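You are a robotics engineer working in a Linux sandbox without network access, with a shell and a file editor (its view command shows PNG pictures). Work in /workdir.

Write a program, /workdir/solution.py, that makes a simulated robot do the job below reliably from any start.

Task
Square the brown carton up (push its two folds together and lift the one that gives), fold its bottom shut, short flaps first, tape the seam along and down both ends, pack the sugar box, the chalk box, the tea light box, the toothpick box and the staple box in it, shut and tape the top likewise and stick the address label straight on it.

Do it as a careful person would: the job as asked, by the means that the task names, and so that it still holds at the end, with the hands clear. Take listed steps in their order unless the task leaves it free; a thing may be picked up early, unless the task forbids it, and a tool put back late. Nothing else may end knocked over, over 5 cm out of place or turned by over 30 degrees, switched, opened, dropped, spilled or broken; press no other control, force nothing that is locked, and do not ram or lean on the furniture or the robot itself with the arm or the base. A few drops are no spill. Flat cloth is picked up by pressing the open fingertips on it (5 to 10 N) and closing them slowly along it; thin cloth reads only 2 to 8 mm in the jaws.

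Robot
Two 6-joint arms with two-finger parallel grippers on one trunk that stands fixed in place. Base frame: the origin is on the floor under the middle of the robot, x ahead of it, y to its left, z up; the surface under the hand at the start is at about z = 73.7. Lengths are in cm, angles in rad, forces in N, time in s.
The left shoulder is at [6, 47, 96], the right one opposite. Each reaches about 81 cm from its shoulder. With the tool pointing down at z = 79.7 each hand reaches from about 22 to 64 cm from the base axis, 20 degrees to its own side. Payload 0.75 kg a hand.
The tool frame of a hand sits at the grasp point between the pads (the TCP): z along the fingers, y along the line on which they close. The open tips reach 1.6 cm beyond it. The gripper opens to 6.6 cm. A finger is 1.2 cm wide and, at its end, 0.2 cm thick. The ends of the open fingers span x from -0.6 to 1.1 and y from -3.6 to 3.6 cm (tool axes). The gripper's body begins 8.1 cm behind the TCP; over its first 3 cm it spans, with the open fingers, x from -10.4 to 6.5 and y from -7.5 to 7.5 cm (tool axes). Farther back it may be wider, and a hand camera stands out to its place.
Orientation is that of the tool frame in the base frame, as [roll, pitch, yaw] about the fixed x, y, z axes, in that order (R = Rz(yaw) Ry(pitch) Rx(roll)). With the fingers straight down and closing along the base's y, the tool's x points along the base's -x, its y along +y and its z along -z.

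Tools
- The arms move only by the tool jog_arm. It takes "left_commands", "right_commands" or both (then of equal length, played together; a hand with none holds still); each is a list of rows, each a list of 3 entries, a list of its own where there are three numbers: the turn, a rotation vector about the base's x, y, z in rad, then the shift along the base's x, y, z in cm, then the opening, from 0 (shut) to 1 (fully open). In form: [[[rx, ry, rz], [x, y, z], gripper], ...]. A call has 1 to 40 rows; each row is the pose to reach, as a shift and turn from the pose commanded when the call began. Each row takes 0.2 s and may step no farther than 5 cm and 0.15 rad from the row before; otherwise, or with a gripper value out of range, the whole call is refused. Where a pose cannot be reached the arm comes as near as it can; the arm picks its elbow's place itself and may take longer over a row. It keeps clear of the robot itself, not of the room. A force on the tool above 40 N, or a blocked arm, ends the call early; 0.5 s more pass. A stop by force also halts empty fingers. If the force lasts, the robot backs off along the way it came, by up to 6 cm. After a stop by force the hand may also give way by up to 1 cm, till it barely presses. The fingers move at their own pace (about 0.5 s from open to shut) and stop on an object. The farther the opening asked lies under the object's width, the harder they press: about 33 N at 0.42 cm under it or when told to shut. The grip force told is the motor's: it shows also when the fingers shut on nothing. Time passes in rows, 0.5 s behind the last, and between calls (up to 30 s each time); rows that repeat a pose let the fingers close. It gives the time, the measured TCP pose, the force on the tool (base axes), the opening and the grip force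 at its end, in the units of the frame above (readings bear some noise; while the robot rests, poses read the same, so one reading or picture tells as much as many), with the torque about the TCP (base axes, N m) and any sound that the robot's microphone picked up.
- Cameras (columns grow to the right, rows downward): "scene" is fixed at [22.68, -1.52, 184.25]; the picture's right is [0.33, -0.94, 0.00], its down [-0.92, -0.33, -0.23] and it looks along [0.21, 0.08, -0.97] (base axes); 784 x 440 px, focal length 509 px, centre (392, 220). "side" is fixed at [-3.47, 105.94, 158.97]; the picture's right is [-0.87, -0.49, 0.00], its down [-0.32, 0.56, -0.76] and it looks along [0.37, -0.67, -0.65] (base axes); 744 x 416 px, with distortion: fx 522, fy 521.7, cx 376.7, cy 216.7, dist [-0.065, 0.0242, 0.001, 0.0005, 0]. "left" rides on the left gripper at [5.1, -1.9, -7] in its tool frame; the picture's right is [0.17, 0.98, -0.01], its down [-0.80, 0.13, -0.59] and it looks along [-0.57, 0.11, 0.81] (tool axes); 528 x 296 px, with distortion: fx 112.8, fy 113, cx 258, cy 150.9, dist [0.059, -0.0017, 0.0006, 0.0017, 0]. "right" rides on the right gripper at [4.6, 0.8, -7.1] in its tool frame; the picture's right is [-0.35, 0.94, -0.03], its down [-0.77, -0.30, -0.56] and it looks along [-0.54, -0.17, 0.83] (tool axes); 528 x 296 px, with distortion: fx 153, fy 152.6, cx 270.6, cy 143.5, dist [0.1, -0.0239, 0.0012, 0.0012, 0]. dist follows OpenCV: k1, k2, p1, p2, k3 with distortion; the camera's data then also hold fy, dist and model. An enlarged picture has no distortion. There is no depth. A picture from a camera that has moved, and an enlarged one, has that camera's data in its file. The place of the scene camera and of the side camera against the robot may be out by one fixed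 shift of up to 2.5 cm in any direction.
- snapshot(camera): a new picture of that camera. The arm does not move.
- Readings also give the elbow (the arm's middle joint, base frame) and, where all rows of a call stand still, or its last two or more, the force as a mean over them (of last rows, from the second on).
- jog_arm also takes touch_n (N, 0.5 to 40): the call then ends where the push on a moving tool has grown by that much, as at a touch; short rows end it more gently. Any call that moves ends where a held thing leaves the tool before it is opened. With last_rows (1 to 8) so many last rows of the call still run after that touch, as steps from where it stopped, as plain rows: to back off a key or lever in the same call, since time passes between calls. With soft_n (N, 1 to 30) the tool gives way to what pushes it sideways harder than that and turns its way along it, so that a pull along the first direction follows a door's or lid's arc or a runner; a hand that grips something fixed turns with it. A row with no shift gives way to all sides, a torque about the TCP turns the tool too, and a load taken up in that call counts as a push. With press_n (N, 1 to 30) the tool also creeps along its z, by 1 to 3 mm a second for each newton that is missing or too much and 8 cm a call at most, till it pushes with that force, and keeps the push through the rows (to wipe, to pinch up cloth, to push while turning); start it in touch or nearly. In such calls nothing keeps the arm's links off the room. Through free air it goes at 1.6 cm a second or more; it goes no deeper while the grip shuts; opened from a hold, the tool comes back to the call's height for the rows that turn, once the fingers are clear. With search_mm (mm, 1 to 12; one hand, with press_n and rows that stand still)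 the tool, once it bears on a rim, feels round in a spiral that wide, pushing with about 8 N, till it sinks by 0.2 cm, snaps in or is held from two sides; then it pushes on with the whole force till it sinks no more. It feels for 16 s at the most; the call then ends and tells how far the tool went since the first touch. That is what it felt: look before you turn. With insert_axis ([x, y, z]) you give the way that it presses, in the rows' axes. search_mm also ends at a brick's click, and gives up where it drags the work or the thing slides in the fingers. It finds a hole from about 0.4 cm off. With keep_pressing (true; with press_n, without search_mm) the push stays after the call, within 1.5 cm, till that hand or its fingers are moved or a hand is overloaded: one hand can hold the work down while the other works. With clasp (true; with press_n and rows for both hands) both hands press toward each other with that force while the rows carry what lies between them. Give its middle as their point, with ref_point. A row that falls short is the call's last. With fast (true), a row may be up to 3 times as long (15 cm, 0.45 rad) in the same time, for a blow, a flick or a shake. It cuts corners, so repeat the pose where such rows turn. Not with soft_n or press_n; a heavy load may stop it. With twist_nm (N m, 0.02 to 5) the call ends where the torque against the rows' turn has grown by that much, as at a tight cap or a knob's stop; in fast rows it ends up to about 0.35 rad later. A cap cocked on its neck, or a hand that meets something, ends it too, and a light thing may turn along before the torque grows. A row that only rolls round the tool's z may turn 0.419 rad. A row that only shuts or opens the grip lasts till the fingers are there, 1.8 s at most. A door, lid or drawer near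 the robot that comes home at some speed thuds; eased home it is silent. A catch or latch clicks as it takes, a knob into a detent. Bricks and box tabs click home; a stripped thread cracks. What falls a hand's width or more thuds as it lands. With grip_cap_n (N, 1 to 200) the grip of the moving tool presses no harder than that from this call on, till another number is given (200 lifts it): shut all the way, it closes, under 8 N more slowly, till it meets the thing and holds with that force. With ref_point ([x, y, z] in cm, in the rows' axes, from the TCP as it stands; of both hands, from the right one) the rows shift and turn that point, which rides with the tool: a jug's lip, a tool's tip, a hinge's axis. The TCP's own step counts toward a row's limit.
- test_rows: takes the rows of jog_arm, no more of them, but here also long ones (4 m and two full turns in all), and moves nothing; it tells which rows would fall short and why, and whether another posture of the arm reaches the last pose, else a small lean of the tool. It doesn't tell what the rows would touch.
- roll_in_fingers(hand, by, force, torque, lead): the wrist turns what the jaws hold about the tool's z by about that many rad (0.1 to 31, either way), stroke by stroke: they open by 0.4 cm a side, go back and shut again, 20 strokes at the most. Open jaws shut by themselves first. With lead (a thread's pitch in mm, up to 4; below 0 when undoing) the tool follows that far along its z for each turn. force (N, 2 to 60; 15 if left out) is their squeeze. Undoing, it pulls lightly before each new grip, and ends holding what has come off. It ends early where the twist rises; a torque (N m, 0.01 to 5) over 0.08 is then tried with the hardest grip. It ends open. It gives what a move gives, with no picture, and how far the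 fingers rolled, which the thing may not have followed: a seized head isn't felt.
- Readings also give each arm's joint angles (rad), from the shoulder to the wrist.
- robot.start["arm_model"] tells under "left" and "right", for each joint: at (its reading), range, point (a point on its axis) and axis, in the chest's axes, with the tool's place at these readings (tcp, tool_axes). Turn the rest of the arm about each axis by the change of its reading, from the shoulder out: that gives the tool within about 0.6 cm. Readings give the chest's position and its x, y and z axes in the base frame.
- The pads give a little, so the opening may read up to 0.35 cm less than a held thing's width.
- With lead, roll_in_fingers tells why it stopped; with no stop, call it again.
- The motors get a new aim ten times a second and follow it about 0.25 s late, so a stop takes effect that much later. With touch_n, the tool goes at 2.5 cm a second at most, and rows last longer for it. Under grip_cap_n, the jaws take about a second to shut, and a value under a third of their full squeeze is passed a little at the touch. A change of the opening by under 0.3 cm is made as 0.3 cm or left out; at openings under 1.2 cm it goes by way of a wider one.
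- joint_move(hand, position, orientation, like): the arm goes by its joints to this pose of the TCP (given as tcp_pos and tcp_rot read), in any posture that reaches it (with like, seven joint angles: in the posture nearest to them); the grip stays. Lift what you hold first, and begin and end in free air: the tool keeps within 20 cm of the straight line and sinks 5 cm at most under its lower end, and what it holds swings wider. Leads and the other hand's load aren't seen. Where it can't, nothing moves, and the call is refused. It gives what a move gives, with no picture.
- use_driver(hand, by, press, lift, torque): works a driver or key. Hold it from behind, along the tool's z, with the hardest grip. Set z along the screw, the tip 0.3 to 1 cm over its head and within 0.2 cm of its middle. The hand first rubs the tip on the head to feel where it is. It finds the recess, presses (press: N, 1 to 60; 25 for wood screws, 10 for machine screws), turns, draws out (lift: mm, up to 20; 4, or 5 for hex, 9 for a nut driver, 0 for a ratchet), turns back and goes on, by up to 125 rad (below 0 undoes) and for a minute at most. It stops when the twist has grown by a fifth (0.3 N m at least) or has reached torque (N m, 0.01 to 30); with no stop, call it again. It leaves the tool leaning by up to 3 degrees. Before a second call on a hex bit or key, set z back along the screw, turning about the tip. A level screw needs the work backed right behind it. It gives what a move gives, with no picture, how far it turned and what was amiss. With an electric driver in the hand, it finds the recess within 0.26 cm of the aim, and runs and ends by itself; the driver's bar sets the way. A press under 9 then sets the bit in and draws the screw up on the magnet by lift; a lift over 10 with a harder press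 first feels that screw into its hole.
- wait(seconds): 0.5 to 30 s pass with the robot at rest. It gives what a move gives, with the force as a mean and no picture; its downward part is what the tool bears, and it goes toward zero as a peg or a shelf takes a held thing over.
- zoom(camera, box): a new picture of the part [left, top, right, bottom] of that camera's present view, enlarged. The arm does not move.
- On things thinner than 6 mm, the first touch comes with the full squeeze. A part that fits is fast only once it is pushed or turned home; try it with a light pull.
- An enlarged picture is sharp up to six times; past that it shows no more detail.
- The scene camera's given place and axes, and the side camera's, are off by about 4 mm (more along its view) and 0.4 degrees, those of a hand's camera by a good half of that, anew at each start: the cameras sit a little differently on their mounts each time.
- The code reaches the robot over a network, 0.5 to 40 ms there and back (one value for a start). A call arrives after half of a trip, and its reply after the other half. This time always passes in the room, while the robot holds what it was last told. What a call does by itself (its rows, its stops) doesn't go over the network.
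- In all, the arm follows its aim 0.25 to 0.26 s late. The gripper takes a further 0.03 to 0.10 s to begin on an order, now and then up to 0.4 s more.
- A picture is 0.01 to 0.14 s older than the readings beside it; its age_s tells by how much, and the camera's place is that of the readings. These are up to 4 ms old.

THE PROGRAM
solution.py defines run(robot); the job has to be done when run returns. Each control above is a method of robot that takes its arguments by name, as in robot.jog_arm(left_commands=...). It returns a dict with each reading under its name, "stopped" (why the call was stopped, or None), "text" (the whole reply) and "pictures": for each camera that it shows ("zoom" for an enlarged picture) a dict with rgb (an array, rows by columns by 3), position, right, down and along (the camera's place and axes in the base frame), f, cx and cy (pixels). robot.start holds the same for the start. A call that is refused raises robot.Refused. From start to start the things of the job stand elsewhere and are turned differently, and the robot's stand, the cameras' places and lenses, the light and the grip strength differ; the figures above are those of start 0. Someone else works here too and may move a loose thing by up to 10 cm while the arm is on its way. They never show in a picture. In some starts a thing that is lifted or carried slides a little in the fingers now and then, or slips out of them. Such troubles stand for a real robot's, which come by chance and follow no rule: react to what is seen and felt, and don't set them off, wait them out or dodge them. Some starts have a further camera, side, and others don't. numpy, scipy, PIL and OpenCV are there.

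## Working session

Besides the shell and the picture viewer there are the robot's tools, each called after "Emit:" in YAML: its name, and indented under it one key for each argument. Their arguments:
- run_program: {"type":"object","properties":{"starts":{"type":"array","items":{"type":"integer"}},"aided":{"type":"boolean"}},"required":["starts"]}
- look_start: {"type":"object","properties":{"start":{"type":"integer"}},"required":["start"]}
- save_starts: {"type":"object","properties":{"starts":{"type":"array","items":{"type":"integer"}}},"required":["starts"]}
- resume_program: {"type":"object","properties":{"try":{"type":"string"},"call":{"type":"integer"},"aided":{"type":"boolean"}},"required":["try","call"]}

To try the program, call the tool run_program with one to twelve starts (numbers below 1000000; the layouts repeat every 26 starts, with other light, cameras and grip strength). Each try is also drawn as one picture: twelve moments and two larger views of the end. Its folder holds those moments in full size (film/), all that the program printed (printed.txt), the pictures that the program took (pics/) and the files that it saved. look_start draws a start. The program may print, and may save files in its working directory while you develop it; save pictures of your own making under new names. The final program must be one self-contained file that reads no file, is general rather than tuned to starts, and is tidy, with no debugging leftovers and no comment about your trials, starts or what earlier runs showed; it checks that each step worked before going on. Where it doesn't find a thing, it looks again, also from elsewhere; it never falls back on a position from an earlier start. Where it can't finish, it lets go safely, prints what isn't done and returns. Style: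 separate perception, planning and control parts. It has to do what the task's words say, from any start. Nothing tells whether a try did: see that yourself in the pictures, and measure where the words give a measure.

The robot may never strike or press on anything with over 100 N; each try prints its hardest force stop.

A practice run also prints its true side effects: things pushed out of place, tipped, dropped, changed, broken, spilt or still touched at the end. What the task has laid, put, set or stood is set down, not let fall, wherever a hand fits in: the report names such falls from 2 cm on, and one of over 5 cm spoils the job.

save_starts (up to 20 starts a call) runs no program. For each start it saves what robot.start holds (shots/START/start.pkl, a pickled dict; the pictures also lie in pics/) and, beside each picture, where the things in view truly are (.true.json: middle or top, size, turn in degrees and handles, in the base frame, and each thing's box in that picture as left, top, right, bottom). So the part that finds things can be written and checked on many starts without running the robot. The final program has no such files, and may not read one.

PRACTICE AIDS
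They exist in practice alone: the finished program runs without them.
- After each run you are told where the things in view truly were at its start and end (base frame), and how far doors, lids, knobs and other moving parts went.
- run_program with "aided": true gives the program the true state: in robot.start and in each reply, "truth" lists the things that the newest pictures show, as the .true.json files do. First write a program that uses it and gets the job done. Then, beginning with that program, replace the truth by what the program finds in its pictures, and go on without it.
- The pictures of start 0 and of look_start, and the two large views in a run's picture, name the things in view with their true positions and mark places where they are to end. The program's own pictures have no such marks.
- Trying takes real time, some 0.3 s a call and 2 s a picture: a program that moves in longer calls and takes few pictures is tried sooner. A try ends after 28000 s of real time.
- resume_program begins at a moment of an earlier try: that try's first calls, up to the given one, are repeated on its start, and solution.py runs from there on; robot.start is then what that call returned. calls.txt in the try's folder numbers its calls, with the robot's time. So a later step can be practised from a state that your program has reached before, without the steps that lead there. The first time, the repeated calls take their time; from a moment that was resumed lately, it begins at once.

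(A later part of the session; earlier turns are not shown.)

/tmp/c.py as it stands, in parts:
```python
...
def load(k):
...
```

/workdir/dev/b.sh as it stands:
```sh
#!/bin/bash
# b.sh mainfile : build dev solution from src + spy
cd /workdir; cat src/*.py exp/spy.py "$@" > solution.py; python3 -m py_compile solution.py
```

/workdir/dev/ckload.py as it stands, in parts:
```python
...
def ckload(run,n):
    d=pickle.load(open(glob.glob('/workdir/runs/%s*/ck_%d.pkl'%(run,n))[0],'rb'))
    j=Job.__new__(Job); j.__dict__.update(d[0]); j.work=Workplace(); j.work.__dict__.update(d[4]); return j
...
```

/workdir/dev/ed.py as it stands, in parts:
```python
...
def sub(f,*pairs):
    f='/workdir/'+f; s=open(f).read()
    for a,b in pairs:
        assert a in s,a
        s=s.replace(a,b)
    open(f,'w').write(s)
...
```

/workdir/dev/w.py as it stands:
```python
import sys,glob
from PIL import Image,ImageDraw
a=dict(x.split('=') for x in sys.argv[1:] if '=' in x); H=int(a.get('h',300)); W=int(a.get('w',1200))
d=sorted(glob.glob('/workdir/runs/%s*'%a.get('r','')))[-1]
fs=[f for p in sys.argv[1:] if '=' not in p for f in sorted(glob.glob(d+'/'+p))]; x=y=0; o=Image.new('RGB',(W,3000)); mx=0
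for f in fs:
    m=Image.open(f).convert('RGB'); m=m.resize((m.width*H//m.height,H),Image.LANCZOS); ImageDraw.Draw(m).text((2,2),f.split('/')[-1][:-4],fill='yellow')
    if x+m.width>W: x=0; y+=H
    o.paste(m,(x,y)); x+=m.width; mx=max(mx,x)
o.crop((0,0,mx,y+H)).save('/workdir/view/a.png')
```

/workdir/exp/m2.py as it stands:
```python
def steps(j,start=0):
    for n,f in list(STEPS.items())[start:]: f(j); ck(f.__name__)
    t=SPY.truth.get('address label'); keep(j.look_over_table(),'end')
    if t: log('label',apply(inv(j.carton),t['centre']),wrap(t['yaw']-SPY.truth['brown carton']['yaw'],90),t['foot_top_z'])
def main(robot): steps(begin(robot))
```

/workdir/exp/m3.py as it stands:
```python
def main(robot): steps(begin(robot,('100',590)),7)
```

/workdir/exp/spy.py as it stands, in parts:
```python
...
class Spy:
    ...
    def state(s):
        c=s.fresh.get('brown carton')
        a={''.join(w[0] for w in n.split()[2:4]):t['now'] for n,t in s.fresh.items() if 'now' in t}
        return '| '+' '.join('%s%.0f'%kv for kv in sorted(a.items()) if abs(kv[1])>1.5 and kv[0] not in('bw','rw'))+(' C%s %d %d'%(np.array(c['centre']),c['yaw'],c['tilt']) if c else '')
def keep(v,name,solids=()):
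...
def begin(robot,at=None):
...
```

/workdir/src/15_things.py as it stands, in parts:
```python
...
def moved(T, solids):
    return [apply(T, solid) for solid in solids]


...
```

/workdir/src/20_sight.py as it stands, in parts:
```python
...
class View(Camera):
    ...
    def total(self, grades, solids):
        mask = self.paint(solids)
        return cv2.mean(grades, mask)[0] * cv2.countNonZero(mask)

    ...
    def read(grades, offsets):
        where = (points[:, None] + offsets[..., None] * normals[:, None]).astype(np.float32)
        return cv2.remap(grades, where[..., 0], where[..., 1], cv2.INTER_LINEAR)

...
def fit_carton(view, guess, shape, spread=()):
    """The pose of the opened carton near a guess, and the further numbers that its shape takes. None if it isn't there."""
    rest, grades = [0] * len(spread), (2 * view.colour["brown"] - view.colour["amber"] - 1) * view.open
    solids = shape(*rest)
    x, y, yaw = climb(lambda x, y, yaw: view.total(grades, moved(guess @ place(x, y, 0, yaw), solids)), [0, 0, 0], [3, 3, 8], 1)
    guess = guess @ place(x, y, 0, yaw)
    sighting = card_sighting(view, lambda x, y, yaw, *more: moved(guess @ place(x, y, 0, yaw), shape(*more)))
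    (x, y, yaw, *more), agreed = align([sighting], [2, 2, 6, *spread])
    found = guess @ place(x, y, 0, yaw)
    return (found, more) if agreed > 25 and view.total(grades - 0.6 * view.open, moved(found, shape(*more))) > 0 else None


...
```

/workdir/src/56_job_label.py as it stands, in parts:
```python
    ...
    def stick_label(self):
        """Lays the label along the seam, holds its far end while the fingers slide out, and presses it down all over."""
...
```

```bash
cd /workdir && cat src/50_job.py
```

```text
def check(condition, failure):
    if not condition:
        raise Halt(failure)


class Job:
    """The steps of the job."""

    def __init__(self, robot):
        self.arms, self.work = Arms(robot), Workplace()
        self.sight, self.overview = Sight(robot, self.arms), None
        self.flat = self.tube = self.carton = self.gun_home = self.gun_hold = self.gun_seat = None
        self.foot = LONG_HINGE + FLAP

    def travel(self, load=(), tries=3, **paths):
        """Brings the hands through free air to the beginnings of their paths."""
        arms, blocks = self.arms, self.work.solids()
        for hand in set(HANDS) - set(paths):
            blocks = blocks + moved(arms.base[hand], arm_solids(hand, arms.joints(hand), arms.opening(hand)))
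        routes = {hand: route(hand, arms.solve(hand, arms.aim[hand], arms.joints(hand)), [inv(arms.base[hand]) @ T for T in path],
                              arms.gap[hand], moved(inv(arms.base[hand]), blocks), load) for hand, path in paths.items()}
        try:
            arms.follow(**routes)
        except FellShort:
            check(tries > 1, "an arm could not get to its place")
            self.travel(load, tries - 1, **paths)

    def park(self, *hands):
        away = {hand: [parked(hand)] for hand in hands or HANDS if apart(self.arms.aim[hand], parked(hand)) > 4}
        if away:
            self.travel(**away)

    def look_over_table(self):
        self.park()
        self.overview = self.sight.look([block((22, 78), (-72, 66), (74, 78))], 0, 0.1)
        return self.overview

    def views(self):
        yield self.overview
        yield self.look_over_table()
        for hand, y in product(HANDS, (45, 15)):
            self.travel(**{hand: [pose([38, SIDE[hand] * y, 104], DOWN)]})
            view = self.sight.from_hand(hand)
            self.park()
            yield view

    def seek(self, name, find):
        """Finds a thing in the latest overview, else in a new one, else from the hands."""
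        return first((T for T in map(find, self.views()) if T is not None), f"the {name} is nowhere to be seen")

    def seek_boxes(self, names):
        work = self.work
        work.boxes = {name: self.seek(name, lambda view: find_box(view, name, work.table, work.top > outline_mask(work.carton))) for name in names}

    def survey(self):
        """Finds all things while the carton lies flat."""
        work = self.work
        self.look_over_table()
        self.flat = self.seek("carton", lambda view: find_flat_carton(view, *((74, 3) if work.table is None else (work.table,))))
        work.table, work.carton = self.flat[2, 3], [apply(self.flat, FLAT_CARTON)]
        work.top = find_table(self.overview, work.table)
        self.seek_boxes(BOXES)
        work.gun = self.seek("tape gun", lambda view: find_gun(view, work.table))
        work.label = self.seek("label", lambda view: find_label(view, work.table))
        work.feeder = [apply(work.label, FEEDER)]
        others = self.overview.paint([apply(T, box_corners(name) * 1.2) for name, T in work.boxes.items()] + work.feeder)
        work.sign = find_sign(self.overview, work.table, work.top > self.overview.plan(others, work.table))

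    def calibrate(self):
        """Learns where the hands truly are, and where the scene camera is, from views of the flat carton."""
        arms = self.arms
        self.survey()
        for hand in HANDS:
            found = first((found for found in map(self.measure_arm, [hand] * 3) if found), f"the {hand} arm could not be measured")
            arms.zero[hand], arms.base[hand], arms.mount[hand] = found
            arms.aim[hand] = arms.pose(hand)
        middle = pose(np.mean([SHOULDER[hand] - apply(arms.base[hand], SHOULDER[hand]) for hand in HANDS], axis=0))
        self.sight.correction, self.work.table = middle, self.work.table + middle[2, 3]
        for hand in HANDS:
            arms.base[hand], arms.aim[hand] = middle @ arms.base[hand], middle @ arms.aim[hand]
        self.survey()
        self.gun_home = self.work.gun

    def measure_arm(self, hand):
        looks, before = [], self.flat
        for T in viewpoints(hand, before[:3, 3], self.work.solids()):
            self.travel(**{hand: [T]})
            self.arms.call("wait", seconds=0.5)
            looks.append((self.arms.joints(hand), self.sight.from_hand(hand).hide([apply(self.work.gun, GUN_ROLL)], 2)))
        self.park()
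        return fit_arm(hand, looks, before) if self.flat_unmoved() else None

    def flat_unmoved(self):
        now = fit_flat_carton(self.sight.look(self.work.carton), self.flat, 0.001)
        if now is not None and apart(now, self.flat) < 0.4:
            return True
        self.survey()
        return False

    def take_box(self, name, **limits):
        """Grips a box with the left hand and lifts it. Returns the tool's pose in the box's frame, or None if it didn't work."""
        arms, work = self.arms, self.work
        arms.gap["left"], hovering = FULL_OPENING, None
        for _ in range(4):
            grasp, hold = next(box_grasps(work, name, work.boxes[name], **limits), (None, None))
            if grasp is None:
                return None
            if hovering is not None and travel_time(grasp, hovering, 1.5, 17) < 1:
                break
            self.travel(left=[backed(grasp, 6), grasp])
            arms.settle("left")
            hovering, box = grasp, find_box(self.sight.from_hand("left"), name, work.table, work.top)
            if box is None:
                return None
            work.boxes[name] = box
        stopped = arms.go("left", [backed(grasp, 4), grasp], speed=7)
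        if not stopped:
            arms.go("left", gap=0, hold=4, grip_cap_n=14)
        if stopped or not self.holds_box(name):
            arms.go("left", gap=FULL_OPENING, hold=3)
            arms.go("left", backed(grasp, 6))
            return None
        arms.go("left", raised(grasp, 4.5), speed=8)
        return hold if self.holds_box(name) else None

    def holds_box(self, name):
        return abs(self.arms.opening("left") + 0.1 - BOXES[name][0][1]) < 0.45

    def set_box_aside(self, name, room):
        """Takes a box, or first draws it within reach, and sets it down on a free spot."""
        arms, work = self.arms, self.work
        if next(box_grasps(work, name, work.boxes[name]), None) is None:
            path, arms.gap["left"] = raking(work, name), 3.0
            self.travel(left=path)
            arms.settle("left")
            arms.go("left", path[1:] + [raised(blend(path[2], path[1], 0.1), 6)], speed=6)
            return False
        hold = self.take_box(name)
        if hold is None:
            return False
        spot = free_spot(work, name, hold, room)
        self.travel(left=[raised(spot @ hold, 4.5), spot @ hold], load=[apply(inv(hold), box_corners(name))])
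        if not self.holds_box(name):
            return False
        arms.go("left", raised(spot @ hold, 0.1), speed=6)
        arms.go("left", gap=FULL_OPENING, hold=2)
        arms.go("left", backed(spot @ hold, 6), grip_cap_n=200)
        work.boxes[name] = spot
        return True

    def make_room(self):
        """Moves boxes and tape gun out of the way of the hands that will open the carton."""
        arms, work = self.arms, self.work
        for _ in range(14):
            room = needed_room(self.flat)
            crowding = [name for name, T in work.boxes.items() if distance(lattice([apply(T, box_corners(name))]), room) < 0]
            crowding.sort(key=lambda name: np.linalg.norm(work.boxes[name][:3, 3] - SHOULDER["left"]))
            if crowding:
                if not self.set_box_aside(crowding[0], room):
                    self.survey()
                continue
            path = gun_push(work, self.flat)
            if path is None:
                return
            arms.gap["right"] = 4.0
            self.travel(right=path)
            arms.go("right", path[1:] + [blend(path[2], path[1], 0.4), raised(blend(path[2], path[1], 0.4), 6)], speed=5)
            self.survey()
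        raise Halt("the things round the carton could not be moved aside")

    def find_carton(self, guess, shape, spread=()):
        """Looks at the opened carton, which should be near the guess and have this shape. None if it isn't so."""
        for margin in (7, 18):
            view = self.sight.look(moved(guess, shape(*[0] * len(spread))), margin)
            found = fit_carton(view, guess, shape, spread)
            if found and apart(found[0], guess) < margin - 2:
                self.work.carton = moved(found[0], shape(*found[1]))
                return found
        return None

    def fold_tip(self, hand):
        return apply(self.arms.pose(hand), FOLD_FINGER[hand])

    def touch_folds(self, heights):
        """Sets a fingertip of each hand against its fold, at a height over the table. Returns the hands' poses."""
        arms = self.arms
        for _ in range(3):
            self.make_room()
            starts = both(lambda hand: beside_fold(hand, clear_of_gun(self.flat, self.work.gun)))
            beside = both(lambda hand: off_fold(hand, self.flat, starts[hand]))
            arms.gap.update(FOLD_GAP)
            self.travel(**both(lambda hand: [raised(beside[hand], 7), starts[hand], on_fold(hand, self.flat, starts[hand], 90)]))
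            if self.flat_unmoved():
                break
        arms.move(**both(lambda hand: raised(beside[hand], 0.6)), speed=8, hold=1)
        table = {}
        for _ in range(8):
            if len(table) < 2:
                arms.move(**{hand: raised(arms.aim[hand], -0.35) for hand in HANDS if hand not in table})
                table = {hand: self.fold_tip(hand)[2] for hand in HANDS if arms.force(hand)[2] > 7} | table
        check(len(table) == 2, "the fingertips did not find the table")
        for _ in range(10):
            low = both(lambda hand: table[hand] + heights[hand] - self.fold_tip(hand)[2])
            if max(low.values()) > 0.06:
                arms.move(**{hand: raised(arms.aim[hand], max(0.12, low[hand])) for hand in HANDS if low[hand] > 0.06}, speed=2)
        arms.drag = both(lambda _: np.zeros(6))
        arms.move(**both(lambda hand: starts[hand] @ inv(beside[hand]) @ arms.aim[hand]), speed=2)
        return both(lambda hand: at(self.fold_tip(hand), starts[hand][:3, :3], FOLD_FINGER[hand]))

    def push_folds(self, starts, steps):
        """Pushes the folds together; each step is an angle of the carton and a force. Returns how far apart they are."""
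        along, across = self.flat[:3, :2].T
        for angle, force in steps:
            self.arms.move(**both(lambda hand: on_fold(hand, self.flat, starts[hand], angle)), speed=3.5,
                           push=both(lambda hand: -SIDE[hand] * force * rot(along, -0.41 * angle) @ across))
        return np.linalg.norm(self.fold_tip("left") - self.fold_tip("right"))

    def open_carton(self):
        """Pushes the folds together and lifts the right one till the walls stand square."""
        for height in (1.0, 1.15, 0.85, 1.0, 1.25, 0.75):
            starts = self.touch_folds({"left": 0.2, "right": height})
            width = self.push_folds(starts, [(2, 5)])
            if self.push_folds(starts, [(5, 22), (12, 20), (22, 16), (30, 6), (40, 5)]) < width - 1:
                self.push_folds(starts, [(55, 4), (72, 4), (90, 3)])
                self.flat = pose(centring(self.flat)) @ self.flat
                return
            self.push_folds(starts, [(30, 4), (15, 4), (2, 0)])
            self.arms.move(**both(lambda hand: backed(self.arms.aim[hand], 5)))
            self.survey()
        raise Halt("the carton's folds did not give")

    def square_up(self):
        """Opens the carton and leans it over so far that it springs back square."""
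        self.open_carton()
        arms, flat, across = self.arms, self.flat, self.flat[:3, 1]
        arms.go("right", push=3 * across - 8 * Z)
        arms.bear("right", 10)
        top = on_upper_wall(flat)
        arms.go("left", [backed(arms.aim["left"], 6), pose(14 * across + 2.5 * Z) @ top, raised(top, 2.5), raised(top, 0.3)], push=0 * Z)
        check(arms.bear("left", 11), "the carton did not open")
        arms.move(right=backed(arms.aim["right"], 6), push={"right": 0 * Z, "left": 2 * across - 4 * Z}, speed=6)
        leaning = [pose(fold_arc(flat, angle) - fold_arc(flat, 90)) @ arms.aim["left"] for angle in range(89, 135, 9)]
        arms.go("left", leaning, push=-4 * Z, speed=5)
        arms.call("wait", seconds=8)
        arms.go("left", leaning[::-1] + [raised(leaning[0], 3)], push=0 * Z, speed=6)
        self.see_tube(flat @ pose(8.5 * Y))

    def grip_flaps(self, paths):
        """Goes along the paths, shuts the fingers and checks that each hand has a flap."""
        self.arms.move(**paths, speed=7)
        self.arms.move(gap=dict.fromkeys(paths, 0), hold=4, grip_cap_n=200)
        check(all(0.08 < self.arms.opening(hand) < 0.9 for hand in paths), "a flap was missed")

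    def stand_up(self):
        """Takes the lying carton by the two short flaps that face the robot and stands it on the bench place."""
        arms, bench = self.arms, place(*BENCH[:2], self.work.table + self.foot, BENCH[2])
        middle, approach, turning = pose([35, 0, self.work.table]), {}, {}
        upright = lying(middle, self.foot, 90, 0.5)
        for hand in HANDS:
            approach[hand], turning[hand] = upending(hand, self.tube, middle, self.foot)
        arms.gap.update(both(lambda _: 6.0))
        self.travel(**both(lambda hand: approach[hand] + turning[hand]))
        self.grip_flaps(approach)
        arms.move(**turning, speed=7)
        arms.move(gap=both(lambda _: 3.5), hold=3)
        holds = both(lambda hand: flap_grip(hand, -15, 5, 1))
        self.grip_flaps(both(lambda hand: upright @ holds[hand]))
        arms.move(**both(lambda hand: [raised(blend(upright, raised(bench, 0.5), share), up) @ holds[hand]
                                       for share, up in ((0, 1.5), (0.33, 1.5), (0.66, 1.5), (1, 1.5), (1, 0.2))]), speed=8)
        arms.move(gap=both(lambda _: 3), hold=3)
        arms.move(**both(lambda hand: raised(bench @ holds[hand], 4.5)), speed=6)
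        self.carton = bench
        self.see_carton((0, -8, 0, -8))

    def see_carton(self, flaps):
        """Finds the upright carton, whose upper flaps should stand at about these angles, and returns their angles."""
        found = self.find_carton(self.carton, lambda shear, *more: carton_panels(np.add(flaps, more), self.foot > LID + 1, shear), [4] + [25] * 4)
        check(found, "the carton does not stand as it should")
        self.carton = found[0]
        return np.add(flaps, found[1][1:])

    def fold_short_flaps(self, splay):
        """Folds both short flaps well past shut, so that they stay mostly down."""
        arms, carton = self.arms, self.carton

        def pushing(*angles, up=0.0):
            return both(lambda hand: [raised(carton @ short_flap_push(hand, angle), up) for angle in angles])

        arms.gap.update(both(lambda _: 0.0))
        self.travel(**pushing(-20, 135, up=4.5))
        arms.move(**pushing(-20), speed=8)
        for angles in ((0, 20, 40), (60, 80, 100), (120, 135)):
            arms.move(**pushing(*angles), push=both(lambda hand: -3 * (SIDE[hand] * cos(angles[-1]) * carton[:3, 1] + sin(angles[-1]) * Z)), speed=8)
        arms.call("wait", seconds=12)
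        arms.move(**pushing(120, 90), push=both(lambda _: 0 * Z), speed=8)
        arms.move(**pushing(60), speed=8)
        arms.move(**pushing(20, up=5), speed=8)
        self.see_carton((0, 70, -splay, 70))

    def fold_long_flaps(self, splay):
        """Holds the short flaps down, folds the far long flap over them, then the near one over all three."""
        arms, carton = self.arms, self.carton

        def far(*how):
            return carton @ far_flap_grip(12 if splay else 0, *how)

        def near(angle, up=0.0):
            return raised(carton @ near_flap_push(angle), up)

        def span(up):
            return carton @ spanning(-3.8 if splay else -0.8, up)

        arms.shift("left", 8 * carton[:3, 1], gap=5)
        self.travel(left=[far(0, 8, 4), far(0), far(40), far(80)])
        arms.move([far(0, 8, 4), far(0, 4.5, 2.5)], [span(10), span(8)], gap={"right": FULL_OPENING})
        self.grip_flaps({"left": far(0)})
        arms.go("right", span(0), speed=6)
        arms.go("left", [far(15), far(30), far(45)], speed=5)
        arms.move([far(45), far(68)], [span(4), span(10)], speed=6)
        arms.go("left", far(80))
        self.work.carton = moved(carton, carton_panels((80, 90, -splay, 90)))
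        self.travel(right=[near(-18 - splay, 5), near(0), near(90)])
        arms.go("right", near(-18 - splay))
        for angles in ((-splay, -splay / 2), (0, 20), (40, 55), (68, 80)):
            level = 6 * cos(angles[-1]) * carton[:3, 0]
            arms.move(right=[near(angle) for angle in angles], push={"right": level - 6 * sin(angles[-1]) * Z, "left": -level}, speed=5)
        arms.move(gap={"left": 1.5}, push={"right": -9 * Z, "left": 0 * Z}, hold=2)
        arms.go("left", far(78, 4.5), speed=5)
        arms.go("right", [near(85), near(90, -0.4)], speed=3, push=-18 * Z)
        arms.go("left", pose(8 * Z + 4 * carton[:3, 0]) @ far(40, 10))
        arms.call("wait", seconds=12)
        arms.go("right", [near(90, 3), near(90, 9)], speed=5, push=0 * Z)
        self.work.carton = moved(carton, carton_panels(FOLDED))
        self.park()
        self.see_carton(FOLDED)

    def slide_carton(self, goal, flaps):
        """Takes the carton between the fingertips and slides it to a place."""
        arms = self.arms
        paths = both(lambda hand: sliding(self.work, hand, self.carton, goal))
        arms.gap.update(both(lambda _: 0.0))
        self.travel(**paths)
        arms.move(**both(lambda hand: paths[hand][1]))
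        for steps in ((2,), (3, 4, 5, 6), (7, 8, 9, 10)):
            along = blend(self.carton, goal, (np.mean(steps) - 2) / 8)[:3, 1]
            arms.move(**both(lambda hand: [paths[hand][step] for step in steps]), push=both(lambda hand: -4.5 * SIDE[hand] * along), speed=4)
        arms.move(**both(lambda hand: paths[hand][-2]), push=both(lambda _: 0 * Z), speed=4)
        arms.move(**both(lambda hand: paths[hand][-1]))
        self.carton = goal
        self.work.carton = moved(goal, carton_panels(flaps, self.foot > LID + 1))
        self.park()
        self.see_carton(flaps)
```

```bash
cd /workdir && cat src/52_job_tape.py src/54_job_pack.py; cat dev/g.sh dev/s.sh dev/dry2.py dev/ed.py
```

```text
    def holds_gun(self):
        return 1.6 < self.arms.opening("right") < 2.6

    def hold_gun(self, grip):
        """Notes the tool's pose in the frame of the gun that it holds."""
        self.gun_hold = grip
        self.arms.burden["right"], self.arms.contact["right"] = gun_burden(grip), apply(inv(grip), ROLLER)

    def hover_over_gun(self):
        """Brings the right hand over the gun's handle. Returns the path that lifts the gun, or None if the gun is no longer there."""
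        arms, work = self.arms, self.work
        self.look_over_table()
        work.gun = self.seek("tape gun", lambda view: find_gun(view, work.table))
        path = gun_lift(work.gun)
        check(path, "the tape gun is out of reach")
        arms.gap["right"] = 4.8
        self.travel(right=[backed(path[0], 8), *path])
        arms.settle("right")
        seen = fit_lying_gun(self.sight.from_hand("right"), work.gun)
        return path if seen is not None and apart(seen, work.gun) < 2 else None

    def lift_gun(self):
        arms = self.arms
        path = first(filter(None, (self.hover_over_gun() for _ in range(4))), "the tape gun is not where it was seen")
        arms.go("right", path[0], speed=6)
        arms.go("right", gap=0, hold=4, grip_cap_n=15)
        check(self.holds_gun(), "the tape gun's handle was missed")
        self.work.gun, self.gun_seat = None, TAPING_HOLD
        self.hold_gun(TAPING_HOLD)
        arms.go("right", path[1:], speed=8)

    def take_gun(self):
        """Lifts the tape gun and lets it swing in the fingers till it hangs across them."""
        self.lift_gun()
        self.travel(right=[aloft(25, 20)])
        self.travel(right=[aloft(25, 90), aloft(25, 140)])
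        self.arms.go("right", aloft(25, 137), hold=3)
        self.arms.go("right", hold=2, grip_cap_n=200)

    def held_gun(self):
        return self.arms.pose("right") @ inv(self.gun_hold)

    def roller(self):
        return apply(inv(self.carton) @ self.held_gun(), ROLLER)

    def see_held_gun(self):
        """Finds how the gun sits in the fingers now."""
        check(self.holds_gun(), "the tape gun has slipped out")
        hold = fit_held_gun(self.sight.look(moved(self.held_gun(), GUN_BLOCKS)), self.arms.pose("right"), self.gun_seat)
        if hold is not None:
            self.hold_gun(hold)

    def taping(self, *points):
        return [self.carton @ gun @ self.gun_hold for gun in rolled(*points)]

    def roll(self, *points, push=0 * Z, speed=8):
        """Moves the gun through the points. True if tape was heard to come off the roll."""
        self.arms.go("right", self.taping(*points), push=self.carton[:3, :3] @ push, speed=speed, turn=20)
        return "rip" in self.arms.heard()

    def roll_along(self, start, end):
        self.roll((start, ON_LID + 0.8, 10, 0), speed=3)
        self.stick([(y, ON_LID, 10, 0) for y in np.linspace(start, end, 4)], -Z, 8)

    def tape_first_half(self):
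        """Holds the long flaps shut and tapes up the first end and along to the middle of the seam."""
        arms, carton, leg = self.arms, self.carton, first_leg(self.work, self.carton, self.gun_hold, 1.0)
        check(leg, "the tape gun has no room at the carton's first end")
        above = (-17, 14, -35, leg[0][3])
        arms.gap["left"] = FULL_OPENING
        self.travel(left=[carton @ seam_hold(10), carton @ seam_hold(0)], right=self.taping(above, leg[0]))
        arms.go("left", carton @ seam_hold(2), push=-8 * Z, speed=6)
        arms.go("left", carton @ seam_hold(-0.4), push=-18 * Z, speed=3)
        self.roll(above, np.add(leg[0], [-2.5, 3, 0, 0]))
        self.see_carton(SHUT)
        self.see_held_gun()
        self.gun_seat = pose(self.gun_hold[:3, 3], TAPING_HOLD[:3, :3])
        self.roll(np.add(leg[0], [-1.5, 0.3, 0, 0]))
        self.stick(leg, Y, 5)
        self.roll(np.add(leg[-1], [-0.8, -0.5, 0, 0]), speed=3)
        self.roll(np.add(leg[-1], [-0.8, 0, 0, 0]), (-ON_WALL - 0.5, 7, -30, 0), (-10, ON_LID + 1.2, 10, 0))
        self.see_held_gun()
        self.roll_along(-9.8, -0.5)

    def tape_second_half(self):
        """Brings the carton to where the gun reaches its second end, tapes on and down that end, and tears the tape off."""
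        arms, middle, leg = self.arms, self.roller()[1] + 1, None
        self.roll((middle - 1, ON_LID + 1.8, 10, 0))
        arms.go("left", self.carton @ seam_hold(1.5), push=0 * Z, speed=6)
        arms.go("left", self.carton @ pose(8 * Y) @ seam_hold(12))
        self.travel(left=[self.carton @ wall_push(7, 14), self.carton @ wall_push(0), self.carton @ lid_hold(0)])
        for _ in range(3):
            if leg is None:
                goal = finishing_place(self.work, self.carton, self.gun_hold)
                check(goal is not None, "there is no place where the tape gun reaches the carton's second end")
                self.push_carton(goal)
                leg = last_leg(self.work, self.carton, self.gun_hold, 0.8, HOLDING_TORQUE)
        check(leg, "the carton could not be pushed into the tape gun's reach")
        self.press_lid(5.8)
        self.roll_along(middle, 9.8)
        arms.go("left", self.carton @ lid_hold(2), push=0 * Z, speed=6)
        arms.shift("left", self.carton[:3, :3] @ [3, -4, 1])
        self.roll(*leg[:3])
        self.press_lid(2)
        self.see_held_gun()
        self.roll(leg[2])
        self.stick(np.linspace(*leg[3:], 3), -Y, 5)
        self.roll(np.add(leg[-1], [1, 0, 0, 0]), speed=4)
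        arms.go("left", self.carton @ lid_hold(2, 2), push=0 * Z, speed=6)
        arms.go("left", self.carton @ lid_hold(20, 12))
        self.park("left")
        arms.go("right", tearing_off(arms.aim["right"], self.carton), speed=8)
        arms.draw_in("right")

    def stick(self, points, inward, force):
        """Feeds the roller in till the tape takes, and rolls it through the points."""
        def pressed(point):
            return np.add(point, [*(deeper * inward[1:]), 0, 0])

        for deeper in np.arange(-0.7, 2, 0.35):
            if self.roll(pressed(points[0]), push=force * inward, speed=3) or self.arms.force("right") @ self.carton[:3, :3] @ inward < -9:
                break
        deeper, silent = deeper + 0.25, 0
        for stretch in zip(points, points[1:]):
            silent += not self.roll(*map(pressed, stretch), push=1.1 * force * inward, speed=2.5)
        check(silent < 2, "the tape did not stick")

    def press_lid(self, aside):
        self.arms.go("left", [self.carton @ lid_hold(up, aside) for up in (3, 0)], push=0 * Z, speed=8)
        self.arms.go("left", push=-18 * Z)
        self.arms.bear("left", 14)

    def lay_gun(self, spot):
        """Lays the gun that hangs from the fingers on the table."""
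        arms, path = self.arms, gun_lift(spot)[::-1]
        self.hold_gun(gun_grip(25))
        self.travel(right=path, load=gun_load(self.gun_hold))
        arms.go("right", path[1], speed=8)
        arms.burden["right"], arms.contact["right"] = (0.0, TIP), TIP
        arms.go("right", raised(path[2], 0.4), speed=6)
        arms.go("right", gap=4.8, hold=3)
        arms.go("right", backed(path[2], 8))
        self.work.gun = spot

    def put_gun(self, room=()):
        self.travel(right=[aloft(25, 90)])
        self.travel(right=[aloft(25, 20)])
        self.lay_gun(gun_spot(self.work, self.gun_home, room))

    def lay_down(self):
        """Lifts the carton between the fingertips, off its middle, so that it swings over, and lays it on a long wall."""
        arms, ground, goal = self.arms, raised(self.carton, -self.foot), pose([42, 0, self.work.table])

        def pivots(*steps):
            return both(lambda hand: [pivoting(hand, blend(ground, goal, share), x, z, out) for share, x, z, out in steps])

        def clasp(share):
            return both(lambda hand: -3.5 * SIDE[hand] * blend(ground, goal, share)[:3, 1])

        arms.gap.update(both(lambda _: 0.0))
        self.travel(**pivots((0, -5, 24, 3), (0, -5, 11, 0), (1, 0, 13, 0)))
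        self.see_carton(SHUT)
        ground = raised(self.carton, -self.foot)
        arms.move(**pivots((0, -5, 24, 3), (0, -5, 11, 2.5)))
        arms.settle(*HANDS)
        arms.move(**pivots((0, -5, 11, -0.4)), push=clasp(0), speed=3, hold=1)
        arms.move(**pivots((0, -4, 14, -0.4), (0, -2, 17, -0.4), (0, -2, 19, -0.4)), speed=4, hold=3)
        for share in (0.5, 1):
            arms.move(**pivots(*((s, 2 * s - 2, 19, -0.4) for s in (share - 0.25, share))), push=clasp(share), speed=6)
        arms.move(**pivots((1, 0, 12.9, -0.4)), speed=4, hold=1)
        arms.move(**pivots((1, 0, 12.9, 3)), push=both(lambda _: 0 * Z), speed=4)
        arms.move(**pivots((1, 0, 22, 4)))
        self.foot = LID + BOARD / 2
        self.see_tube(goal @ pose(1.65 * X))

    def see_tube(self, guess):
        """Finds the carton that lies on a long wall, and checks that it is square."""
        def tube(shear):
            return moved(raised(lying(pose()), HALF_WIDTH * (cos(shear) - 1)), carton_panels(lower=self.foot > LID + 1, shear=shear))

        self.work.carton = moved(guess, tube(0))
        self.park()
        found = self.find_carton(guess, tube, [10])
        check(found and abs(found[1][0]) < 20, "the carton does not lie square")
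        self.tube = found[0]

    def push_carton(self, goal):
        """Pushes the carton by its end wall, with the gun going along over it."""
        arms, shift = self.arms, goal @ inv(self.carton)
        arms.gap["left"] = FULL_OPENING
        self.travel(left=[self.carton @ wall_push(3, 12), self.carton @ wall_push(0), goal @ wall_push(0), goal @ lid_hold(0)])
        arms.go("left", [self.carton @ wall_push(1.5), self.carton @ wall_push(0)], speed=8)
        arms.move(**both(lambda hand: shift @ arms.aim[hand]), push={"left": -2 * goal[:3, 1]}, speed=4)
        arms.go("left", goal @ wall_push(1.5), push=0 * Z)
        arms.go("left", goal @ wall_push(3, 12), gap=0)
        self.carton = goal
        self.see_carton(SHUT)

    def tape_seam(self):
        self.see_carton(FOLDED)
        start = first(starting_places(self.work, self.carton), "there is no place where the carton can be taped")
        if start is not self.carton:
            self.slide_carton(start, FOLDED)
        self.take_gun()
        self.tape_first_half()
        self.tape_second_half()

    def splay_near_flap(self):
        """Bends the near long flap outward, so that the left hand's camera bracket finds room over it."""
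        arms, carton = self.arms, self.carton
        arms.gap.update(left=5.0, right=0.0)
        self.travel(left=[carton @ steadying(6), carton @ steadying()])
        self.grip_flaps({"left": carton @ steadying()})
        self.travel(right=[carton @ splaying(15, 6), carton @ splaying(-95)])
        arms.go("right", carton @ splaying(15), speed=8)
        for angles in ((0, -20, -40), (-60, -80, -98)):
            outward = -5 * cos(angles[-1]) * carton[:3, 0]
            arms.move(right=[carton @ splaying(angle) for angle in angles], speed=5,
                      push={"right": outward + 5 * sin(angles[-1]) * Z, "left": -outward / 2 - 6 * Z})
        arms.call("wait", seconds=12)
        arms.go("right", [carton @ splaying(-70), carton @ splaying(-40), carton @ splaying(-40, 8)], push=0 * Z, speed=6)
        arms.go("left", gap=4, push=0 * Z, hold=2)
        arms.go("left", carton @ steadying(6), speed=8)
        self.park()
        check(self.see_carton((0, 0, -SPLAY, 0))[2] < -40, "the near flap did not stay open")

    def pack_box(self, name):
        """Sets a box in its place in the carton. False if it didn't get there."""
        arms, work = self.arms, self.work
        hold = self.take_box(name, pitches=(0,), along=PACKING[name][3])
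        if hold is None:
            return False
        path, side = [self.carton @ T for T in way_in(packed(name) @ hold)], np.sign(PACKING[name][1])
        del work.boxes[name]
        arms.burden["left"] = (BOX_WEIGHT, TIP)
        self.travel(left=path, load=[apply(inv(hold), box_corners(name))])
        arms.go("left", path[1], speed=8)
        arms.settle("left")
        arms.go("left", path[2:], speed=5)
        arms.burden["left"] = (0.0, TIP)
        arms.go("left", gap=min(FULL_OPENING, BOXES[name][0][1] + 1.4), hold=2)
        if side:
            shove = [self.carton @ T for T in shoving(side)]
            arms.go("left", shove[0], speed=6)
            arms.go("left", shove[1], gap=0, hold=3, grip_cap_n=200)
            arms.go("left", shove[2:4], speed=4)
            for gap in (2.2, 4.4, FULL_OPENING):
                arms.go("left", gap=gap)
            arms.go("left", shove[4:], speed=3)
        arms.go("left", path[1::-1] if side else path[2::-1], speed=8, grip_cap_n=200)
        self.park()
        return True

    def pack(self):
        work = self.work
        for index, name in enumerate(PACKING):
            for _ in range(6):
                self.look_over_table()
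                self.see_carton((0, 0, -SPLAY, 0))
                self.seek_boxes(list(PACKING)[index:])
                if next(box_grasps(work, name, work.boxes[name], (0,), PACKING[name][3]), None) is None:
                    self.set_box_aside(name, work.carton)
                elif self.pack_box(name):
                    break
#!/bin/bash
# g.sh [-a] [from [to]] : logs of the last run(s), -a with the calls
cd /workdir; n=${R:-$(ls runs | tail -1 | cut -c1-3)}; a=0; [ "$1" = -a ] && { a=1; shift; }
for d in runs/$n*; do echo $d; awk -v a=$a -v f=${1:-0} -v t=${2:-99999} '/^#/{n=substr($1,2)+0; if(!a) next} n>=f&&n<=t' $d/log.txt | sed -E 's/\[ +/[/g; s/ +\]/]/g; s/\. / /g; s/\.\]/]/g; s/  +/ /g' | cut -c1-${W:-230}; done
#!/bin/bash
# s.sh : compact log
W=${W:-175} /workdir/dev/g.sh "$@" | sed 's/heard: //' | tr '\n' ';' | sed -E 's/\|( (bb|fb|lb|rb)(90|89|91)| lw8[5-9]| lw9[0-4])*/|/g; s/; ![0-9]+ rip/r/g; s/ t=[0-9]+//g; s/;runs/\nruns/g'; echo
"""dry2.py 'j.step();...' k... : runs job steps on a fake robot"""
exec(open('/workdir/dev/env.py').read()); exec(open('/workdir/dev/work.py').read())
import traceback,types
class Fake:
    Refused=Exception
    def __init__(s):
        s.T=both(parked); s.q=both(lambda h:inverse(h,s.T[h])); s.g=both(lambda h:6.6); s.n=0; s.t=0; s.warn={}; s.start=s.read()
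    def read(s):
        r=dict(text='',stopped=None,clock=s.t)
        for h in HANDS: r.update({h+'_tcp_pos':s.T[h][:3,3],h+'_tcp_rot':Rotation.from_matrix(s.T[h][:3,:3]).as_euler('xyz'),h+'_joint angles':np.insert(s.q[h]*MIRROR[h],2,0),h+'_opening':s.g[h],h+'_force':[0,0,30]})
        return r
    def joint_move(s,hand,position,orientation,like): s.T[hand]=pose(position,Rotation.from_euler('xyz',orientation).as_matrix()); return s.read()
    def wait(s,seconds): s.t+=seconds; return s.read()
    def jog_arm(s,**k):
        s.n+=1; who=[f.name for f in traceback.extract_stack() if '50_' in f.filename and f.name not in('travel','<lambda>','<genexpr>')][-1:]
        for h in HANDS:
            O=s.T[h]
            for r,p,g in k.get(h+'_commands',[]):
                T=pose(O[:3,3]+p,Rotation.from_rotvec(r).as_matrix()@O[:3,:3]); assert travel_time(s.T[h],T,5,8.59)<=1,('row too long',s.q[h],inverse(h,T,s.q[h]))
                q=inverse(h,T,s.q[h]); m=np.minimum(q-JOINT_LOW,JOINT_HIGH-q)
                if m.min()<0.02: s.warn[(*who,h[0],'j%d'%m.argmin())]=round(m.min(),2)
                if np.abs(q-s.q[h]).max()>0.5: s.warn[(*who,h[0],'jump')]=1
                c=distance(lattice(arm_solids(h,q,6.6*g)[:-2],3),[PLATFORM]+j.work.sign+j.work.feeder)
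                if c<0.8: s.warn[(*who,h[0],'hit')]=min(round(c,1),s.warn.get((*who,h[0],'hit'),9))
                s.T[h],s.q[h],s.g[h]=T,q,g*6.6
        s.t+=0.5+0.2*max(len(k.get(h+'_commands',[])) for h in HANDS); return s.read()
class NoSight:
    def __init__(s,*a): pass
    def __getattr__(s,n): return lambda *a,**k:s
Sight=NoSight; check=lambda *a:None
fit_carton=lambda v,g,shape,sp:(g,[0]*len(sp)); fit_arm=lambda *a:(np.zeros(6),pose(),pose()); find_box=lambda v,n,*a:j.work.boxes[n]
Job.flat_unmoved=lambda s:True; Job.holds_box=lambda *a:True; Job.survey=lambda s:s.park()
_r,_g=raking,gun_push
def raking(w,n): p=_r(w,n); w.boxes[n]=p[2]@inv(p[1])@w.boxes[n]; return p
def gun_push(w,F):
    p=_g(w,F)
    if p: d=p[2][:3,3]-p[1][:3,3]; w.gun=pose(d-2*unit(d))@w.gun
    return p
if os.path.exists('/workdir/dev/dry_more.py'): exec(open('/workdir/dev/dry_more.py').read())
for k in map(int,sys.argv[2:]):
    r=Fake(); j=Job(r); j.work,j.flat=workplace(k); j.gun_home=j.work.gun
    try: exec(sys.argv[1])
    except Exception: print('FAIL',[(f.name,f.lineno) for f in traceback.extract_tb(sys.exc_info()[2])][2:8],traceback.format_exc().strip().split("\n")[-1])
    print(k,r.n,'calls %ds'%r.t,*['%s=%s'%('/'.join(a),b) for a,b in r.warn.items()])
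import re
def sub(f,*pairs):
    f='/workdir/'+f; s=open(f).read()
    for a,b in pairs:
        assert a in s,a
        s=s.replace(a,b)
    open(f,'w').write(s)
def redef(f,text):
    """replace (or append) each top-level def or method in text"""
    f='/workdir/'+f; s=open(f).read(); ind='    ' if text.lstrip('\n').startswith('    ') else ''
    for part in re.split(r'\n(?=%sdef )'%ind,'\n'+text.strip('\n'))[1:]:
        name=re.match(r'\s*def (\w+)',part)[1]; part=part.rstrip('\n')+'\n'
        m=re.search(r'^%sdef %s\(.*\n(?:\n*%s    .*\n)*'%(ind,name,ind),s,re.M)
        s=s[:m.start()]+part+s[m.end():] if m else s+('\n' if ind else '\n\n')+part
    open(f,'w').write(s)
def undef(f,*names):
    f='/workdir/'+f; s=open(f).read()
    for name in names:
        m=re.search(r'\n+^( *)def %s\(.*\n(?:\n*\1    .*\n)*'%name,s,re.M); s=s[:m.start()]+'\n'+s[m.end():]
    open(f,'w').write(s)
```

```bash
cd /workdir && python3 - <<'E'
exec(open('dev/ed.py').read())
sub('src/20_sight.py',("""    return (found, more) if agreed > 25 and view.total(grades - 0.6 * view.open, moved(found, shape(*more))) > 0 else None""",
"""    filled = view.total((grades - 0.6 * view.open) * (1 - view.colour["white"]), moved(found, shape(*more))) > 0
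    return (found, more) if agreed > 25 and filled else None"""))
E
dev/b.sh exp/m2.py exp/m3.py
```

```text
(no output)
```

Emit:
resume_program:
  try: "100_start18"
  call: 590
  aided: true

```text
start 18: the program ran to its end; ended at 1371 s after 77 calls; force stops 0; side effects: none; picture: runs/104_start18/film.png
truly, at the start (base frame, cm): brown carton middle [46.1, 15.1, 74.1], turned -104.0 degrees; sugar box middle [58.1, 31.8, 75.7], turned 43.0 degrees; brown carton inside top [41.8, 16.2, 81.8], turned -104.0 degrees; chalk box middle [65.6, 15.1, 75.0], turned 61.0 degrees; tea light box middle [50.9, 48.5, 75.6], turned -110.0 degrees; toothpick box middle [45.1, 36.9, 75.6], turned 15.0 degrees; staple box middle [64.5, 41.4, 75.2], turned -37.0 degrees; address label middle [41.4, -36.5, 81.4], turned -104.0 degrees; brown carton back bottom flap middle [33.9, 2.7, 75.0], turned to 0.0 degrees (shut 90.0, open 0.0); brown carton back wall middle [42.5, 0.5, 75.0], turned to 178.0 degrees (shut 90.0, open 0.0); red tape gun middle [38.6, -18.1, 76.8], turned 13.0 degrees; brown carton front bottom flap middle [37.5, 17.2, 74.1], turned to 0.0 degrees (shut 90.0, open 0.0); brown carton back top flap middle [51.1, -1.6, 75.0], turned to 0.0 degrees (shut 90.0, open 0.0); brown carton left bottom flap middle [38.6, 20.1, 74.7], turned to 0.0 degrees (shut 90.0, open 0.0); brown carton left wall middle [46.9, 18.0, 74.7], turned to 2.0 degrees (shut 90.0, open 0.0); brown carton front top flap middle [54.8, 12.9, 74.1], turned to 0.0 degrees (shut 90.0, open 0.0)
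truly, at the end (base frame, cm): brown carton middle [44.3, 9.9, 79.2], turned -54.0 degrees; address label middle [36.0, 3.2, 84.4], turned 32.0 degrees
truly, parts that move: brown carton back bottom flap turns from 90 (shut) to 0 (open) degrees: 0 at the start, 0 to 0 on the way, 0 at the end; brown carton back wall turns from 90 (shut) to 0 (open) degrees: 178 at the start, 92.6 to 178 on the way, 92.6 at the end; brown carton front bottom flap turns from 90 (shut) to 0 (open) degrees: 0 at the start, 0 to 0 on the way, 0 at the end; brown carton back top flap turns from 90 (shut) to 0 (open) degrees: 0 at the start, 0 to 90.3 on the way, 90.2 at the end; brown carton left bottom flap turns from 90 (shut) to 0 (open) degrees: 0 at the start, 0 to 0 on the way, 0 at the end; brown carton left wall turns from 90 (shut) to 0 (open) degrees: 2 at the start, 2 to 87.4 on the way, 87.4 at the end; brown carton front top flap turns from 90 (shut) to 0 (open) degrees: 0 at the start, 0 to 90.3 on the way, 90.2 at the end; brown carton right wall turns from 90 (shut) to 0 (open) degrees: 87.4 at the start, 87.4 to 87.4 on the way, 87.4 at the end
```

```bash
cd /workdir && dev/s.sh; ls runs/104*/ | grep png | tr '\n' ' '; python3 dev/w.py w=900 h=500 '*end*'
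```

```text
runs/104_start18;CK stick_label 641;CK return_gun 661;label [-2.9 -0.3 4.9] -4.0 [84.4, 84.4];
film.png v0605_carton.png v0640_carton.png v0667_end.png 
```

View /workdir/view/a.png

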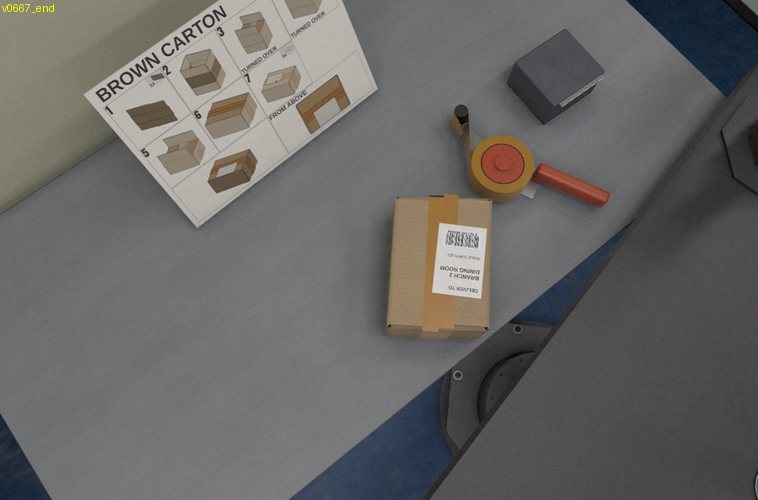

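```bash
cd /workdir && cat dev/ckload.py dev/env.py; ls runs/104*/ | grep pkl | tr '\n' ' '; python3 - <<'E'
exec(open('dev/env.py').read()); exec(open('dev/ckload.py').read())
import glob,pickle
for f in sorted(glob.glob('runs/104*/p0*.pkl')):
    d=pickle.load(open(f,'rb')); t=d[4].get('address label'); c=d[4].get('brown carton')
    print(f[-8:],t and (t['centre'],t['yaw'],t['tilt']),c and (c['centre'],c['yaw']))
E
```

```text
exec(open('/workdir/dev/env.py').read())
def ckload(run,n):
    d=pickle.load(open(glob.glob('/workdir/runs/%s*/ck_%d.pkl'%(run,n))[0],'rb'))
    j=Job.__new__(Job); j.__dict__.update(d[0]); j.work=Workplace(); j.work.__dict__.update(d[4]); return j
def pview(run,n=None):
    f=sorted(glob.glob('/workdir/runs/%s*/p%s.pkl'%(run,'*' if n is None else '%04d'%n)))[-1]; d=pickle.load(open(f,'rb')); v=View(*d[:3]); v.d=d
    return v.hide(d[6]) if d[2] is not None else v
import os,sys,glob,pickle,json
sys.path.insert(0,'/workdir/dev'); import geo
from layouts import truth
from PIL import Image
for f in sorted(glob.glob('/workdir/src/[0-4]*.py')): exec(compile(open(f).read(),f,'exec'))
exec(compile(''.join(open(f).read() for f in sorted(glob.glob('/workdir/src/[5-9]*.py'))),'50_job','exec'))
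np.set_printoptions(precision=2,suppress=True,linewidth=200)
G=globals()
def Hrel(rel,al=3): return inv(pose([al,0,0.3],tool_axes([cos(rel),0,-sin(rel)],-X)))
def loadpic(f):
    p=json.load(open(f[:-4]+'.json')); p['rgb']=np.array(Image.open(f).convert('RGB')); return p
def show(ims,cols=None,s=1):
    from mont import mont
    mont([cv2.resize(i,None,fx=s,fy=s,interpolation=cv2.INTER_AREA) for i in ims],cols or len(ims),'/workdir/view/a.png')
def draw(v,solids,im=None,col=(0,255,0)):
    im=(255*(v.rgb/255)**.75).astype('u1') if im is None else im
    for s in solids: cv2.polylines(im,[cv2.convexHull(np.round(v.project(s)*16).astype(np.int32))],True,col,1,cv2.LINE_AA,4)
    return im
ck_641.pkl ck_661.pkl p0596.pkl p0605.pkl p0606.pkl p0640.pkl p0641.pkl p0647.pkl p0650.pkl p0667.pkl 0596.pkl ([41.4, -36.5, 81.4], -104.0, 0) ([44.6, 10.8, 79.2], -52.0)
0605.pkl ([36.2, 2.6, 90.1], 37.0, 21) ([44.6, 10.8, 79.2], -52.0)
0606.pkl ([36.2, 2.6, 90.2], 37.0, 20) ([44.6, 10.8, 79.2], -52.0)
0640.pkl ([36.0, 3.2, 84.4], 32.0, 0) ([44.3, 9.9, 79.2], -54.0)
0641.pkl ([36.0, 3.2, 84.4], 32.0, 0) ([44.3, 9.9, 79.2], -54.0)
0647.pkl ([36.0, 3.2, 84.4], 32.0, 0) ([44.3, 9.9, 79.2], -54.0)
0650.pkl ([36.0, 3.2, 84.4], 32.0, 0) ([44.3, 9.9, 79.2], -54.0)
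0667.pkl ([36.0, 3.2, 84.4], 32.0, 0) ([44.3, 9.9, 79.2], -54.0)
```

```bash
cd /workdir && python3 - <<'E'
exec(open('dev/ed.py').read())
sub('exp/spy.py',("        return '| '+' '.join(","""        t=s.fresh.get('address label')
        if t and c and t['centre'][2]>c['centre'][2]+4 and np.linalg.norm(np.subtract(t['centre'],c['centre']))<20: return '| L%s %d t%d C%s %d'%(np.array(t['centre']),t['yaw'],t['tilt'],np.array(c['centre']),c['yaw']+90)
        return '| '+' '.join("""))
open('exp/m3.py','w').write("def main(robot): begin(robot,('100',590)).stick_label()\n")
E
dev/b.sh exp/m2.py exp/m3.py
```

```text
(no output)
```

Emit:
resume_program:
  try: "100_start18"
  call: 590
  aided: true

```text
start 18: the program ran to its end; ended at 1323 s after 51 calls; force stops 0; side effects: none; picture: runs/105_start18/film.png
truly, at the start (base frame, cm): brown carton middle [46.1, 15.1, 74.1], turned -104.0 degrees; sugar box middle [58.1, 31.8, 75.7], turned 43.0 degrees; brown carton inside top [41.8, 16.2, 81.8], turned -104.0 degrees; chalk box middle [65.6, 15.1, 75.0], turned 61.0 degrees; tea light box middle [50.9, 48.5, 75.6], turned -110.0 degrees; toothpick box middle [45.1, 36.9, 75.6], turned 15.0 degrees; staple box middle [64.5, 41.4, 75.2], turned -37.0 degrees; address label middle [41.4, -36.5, 81.4], turned -104.0 degrees; brown carton back bottom flap middle [33.9, 2.7, 75.0], turned to 0.0 degrees (shut 90.0, open 0.0); brown carton back wall middle [42.5, 0.5, 75.0], turned to 178.0 degrees (shut 90.0, open 0.0); red tape gun middle [38.6, -18.1, 76.8], turned 13.0 degrees; brown carton front bottom flap middle [37.5, 17.2, 74.1], turned to 0.0 degrees (shut 90.0, open 0.0); brown carton back top flap middle [51.1, -1.6,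 75.0], turned to 0.0 degrees (shut 90.0, open 0.0); brown carton left bottom flap middle [38.6, 20.1, 74.7], turned to 0.0 degrees (shut 90.0, open 0.0); brown carton left wall middle [46.9, 18.0, 74.7], turned to 2.0 degrees (shut 90.0, open 0.0); brown carton front top flap middle [54.8, 12.9, 74.1], turned to 0.0 degrees (shut 90.0, open 0.0)
truly, at the end (base frame, cm): brown carton middle [44.2, 10.2, 79.2], turned -54.0 degrees; address label middle [36.1, 3.3, 84.4], turned 33.0 degrees
truly, parts that move: brown carton back bottom flap turns from 90 (shut) to 0 (open) degrees: 0 at the start, 0 to 0 on the way, 0 at the end; brown carton back wall turns from 90 (shut) to 0 (open) degrees: 178 at the start, 92.6 to 178 on the way, 92.6 at the end; brown carton front bottom flap turns from 90 (shut) to 0 (open) degrees: 0 at the start, 0 to 0 on the way, 0 at the end; brown carton back top flap turns from 90 (shut) to 0 (open) degrees: 0 at the start, 0 to 90.3 on the way, 90.2 at the end; brown carton left bottom flap turns from 90 (shut) to 0 (open) degrees: 0 at the start, 0 to 0 on the way, 0 at the end; brown carton left wall turns from 90 (shut) to 0 (open) degrees: 2 at the start, 2 to 87.4 on the way, 87.4 at the end; brown carton front top flap turns from 90 (shut) to 0 (open) degrees: 0 at the start, 0 to 90.3 on the way, 90.2 at the end; brown carton right wall turns from 90 (shut) to 0 (open) degrees: 87.4 at the start, 87.4 to 87.4 on the way, 87.4 at the end
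```

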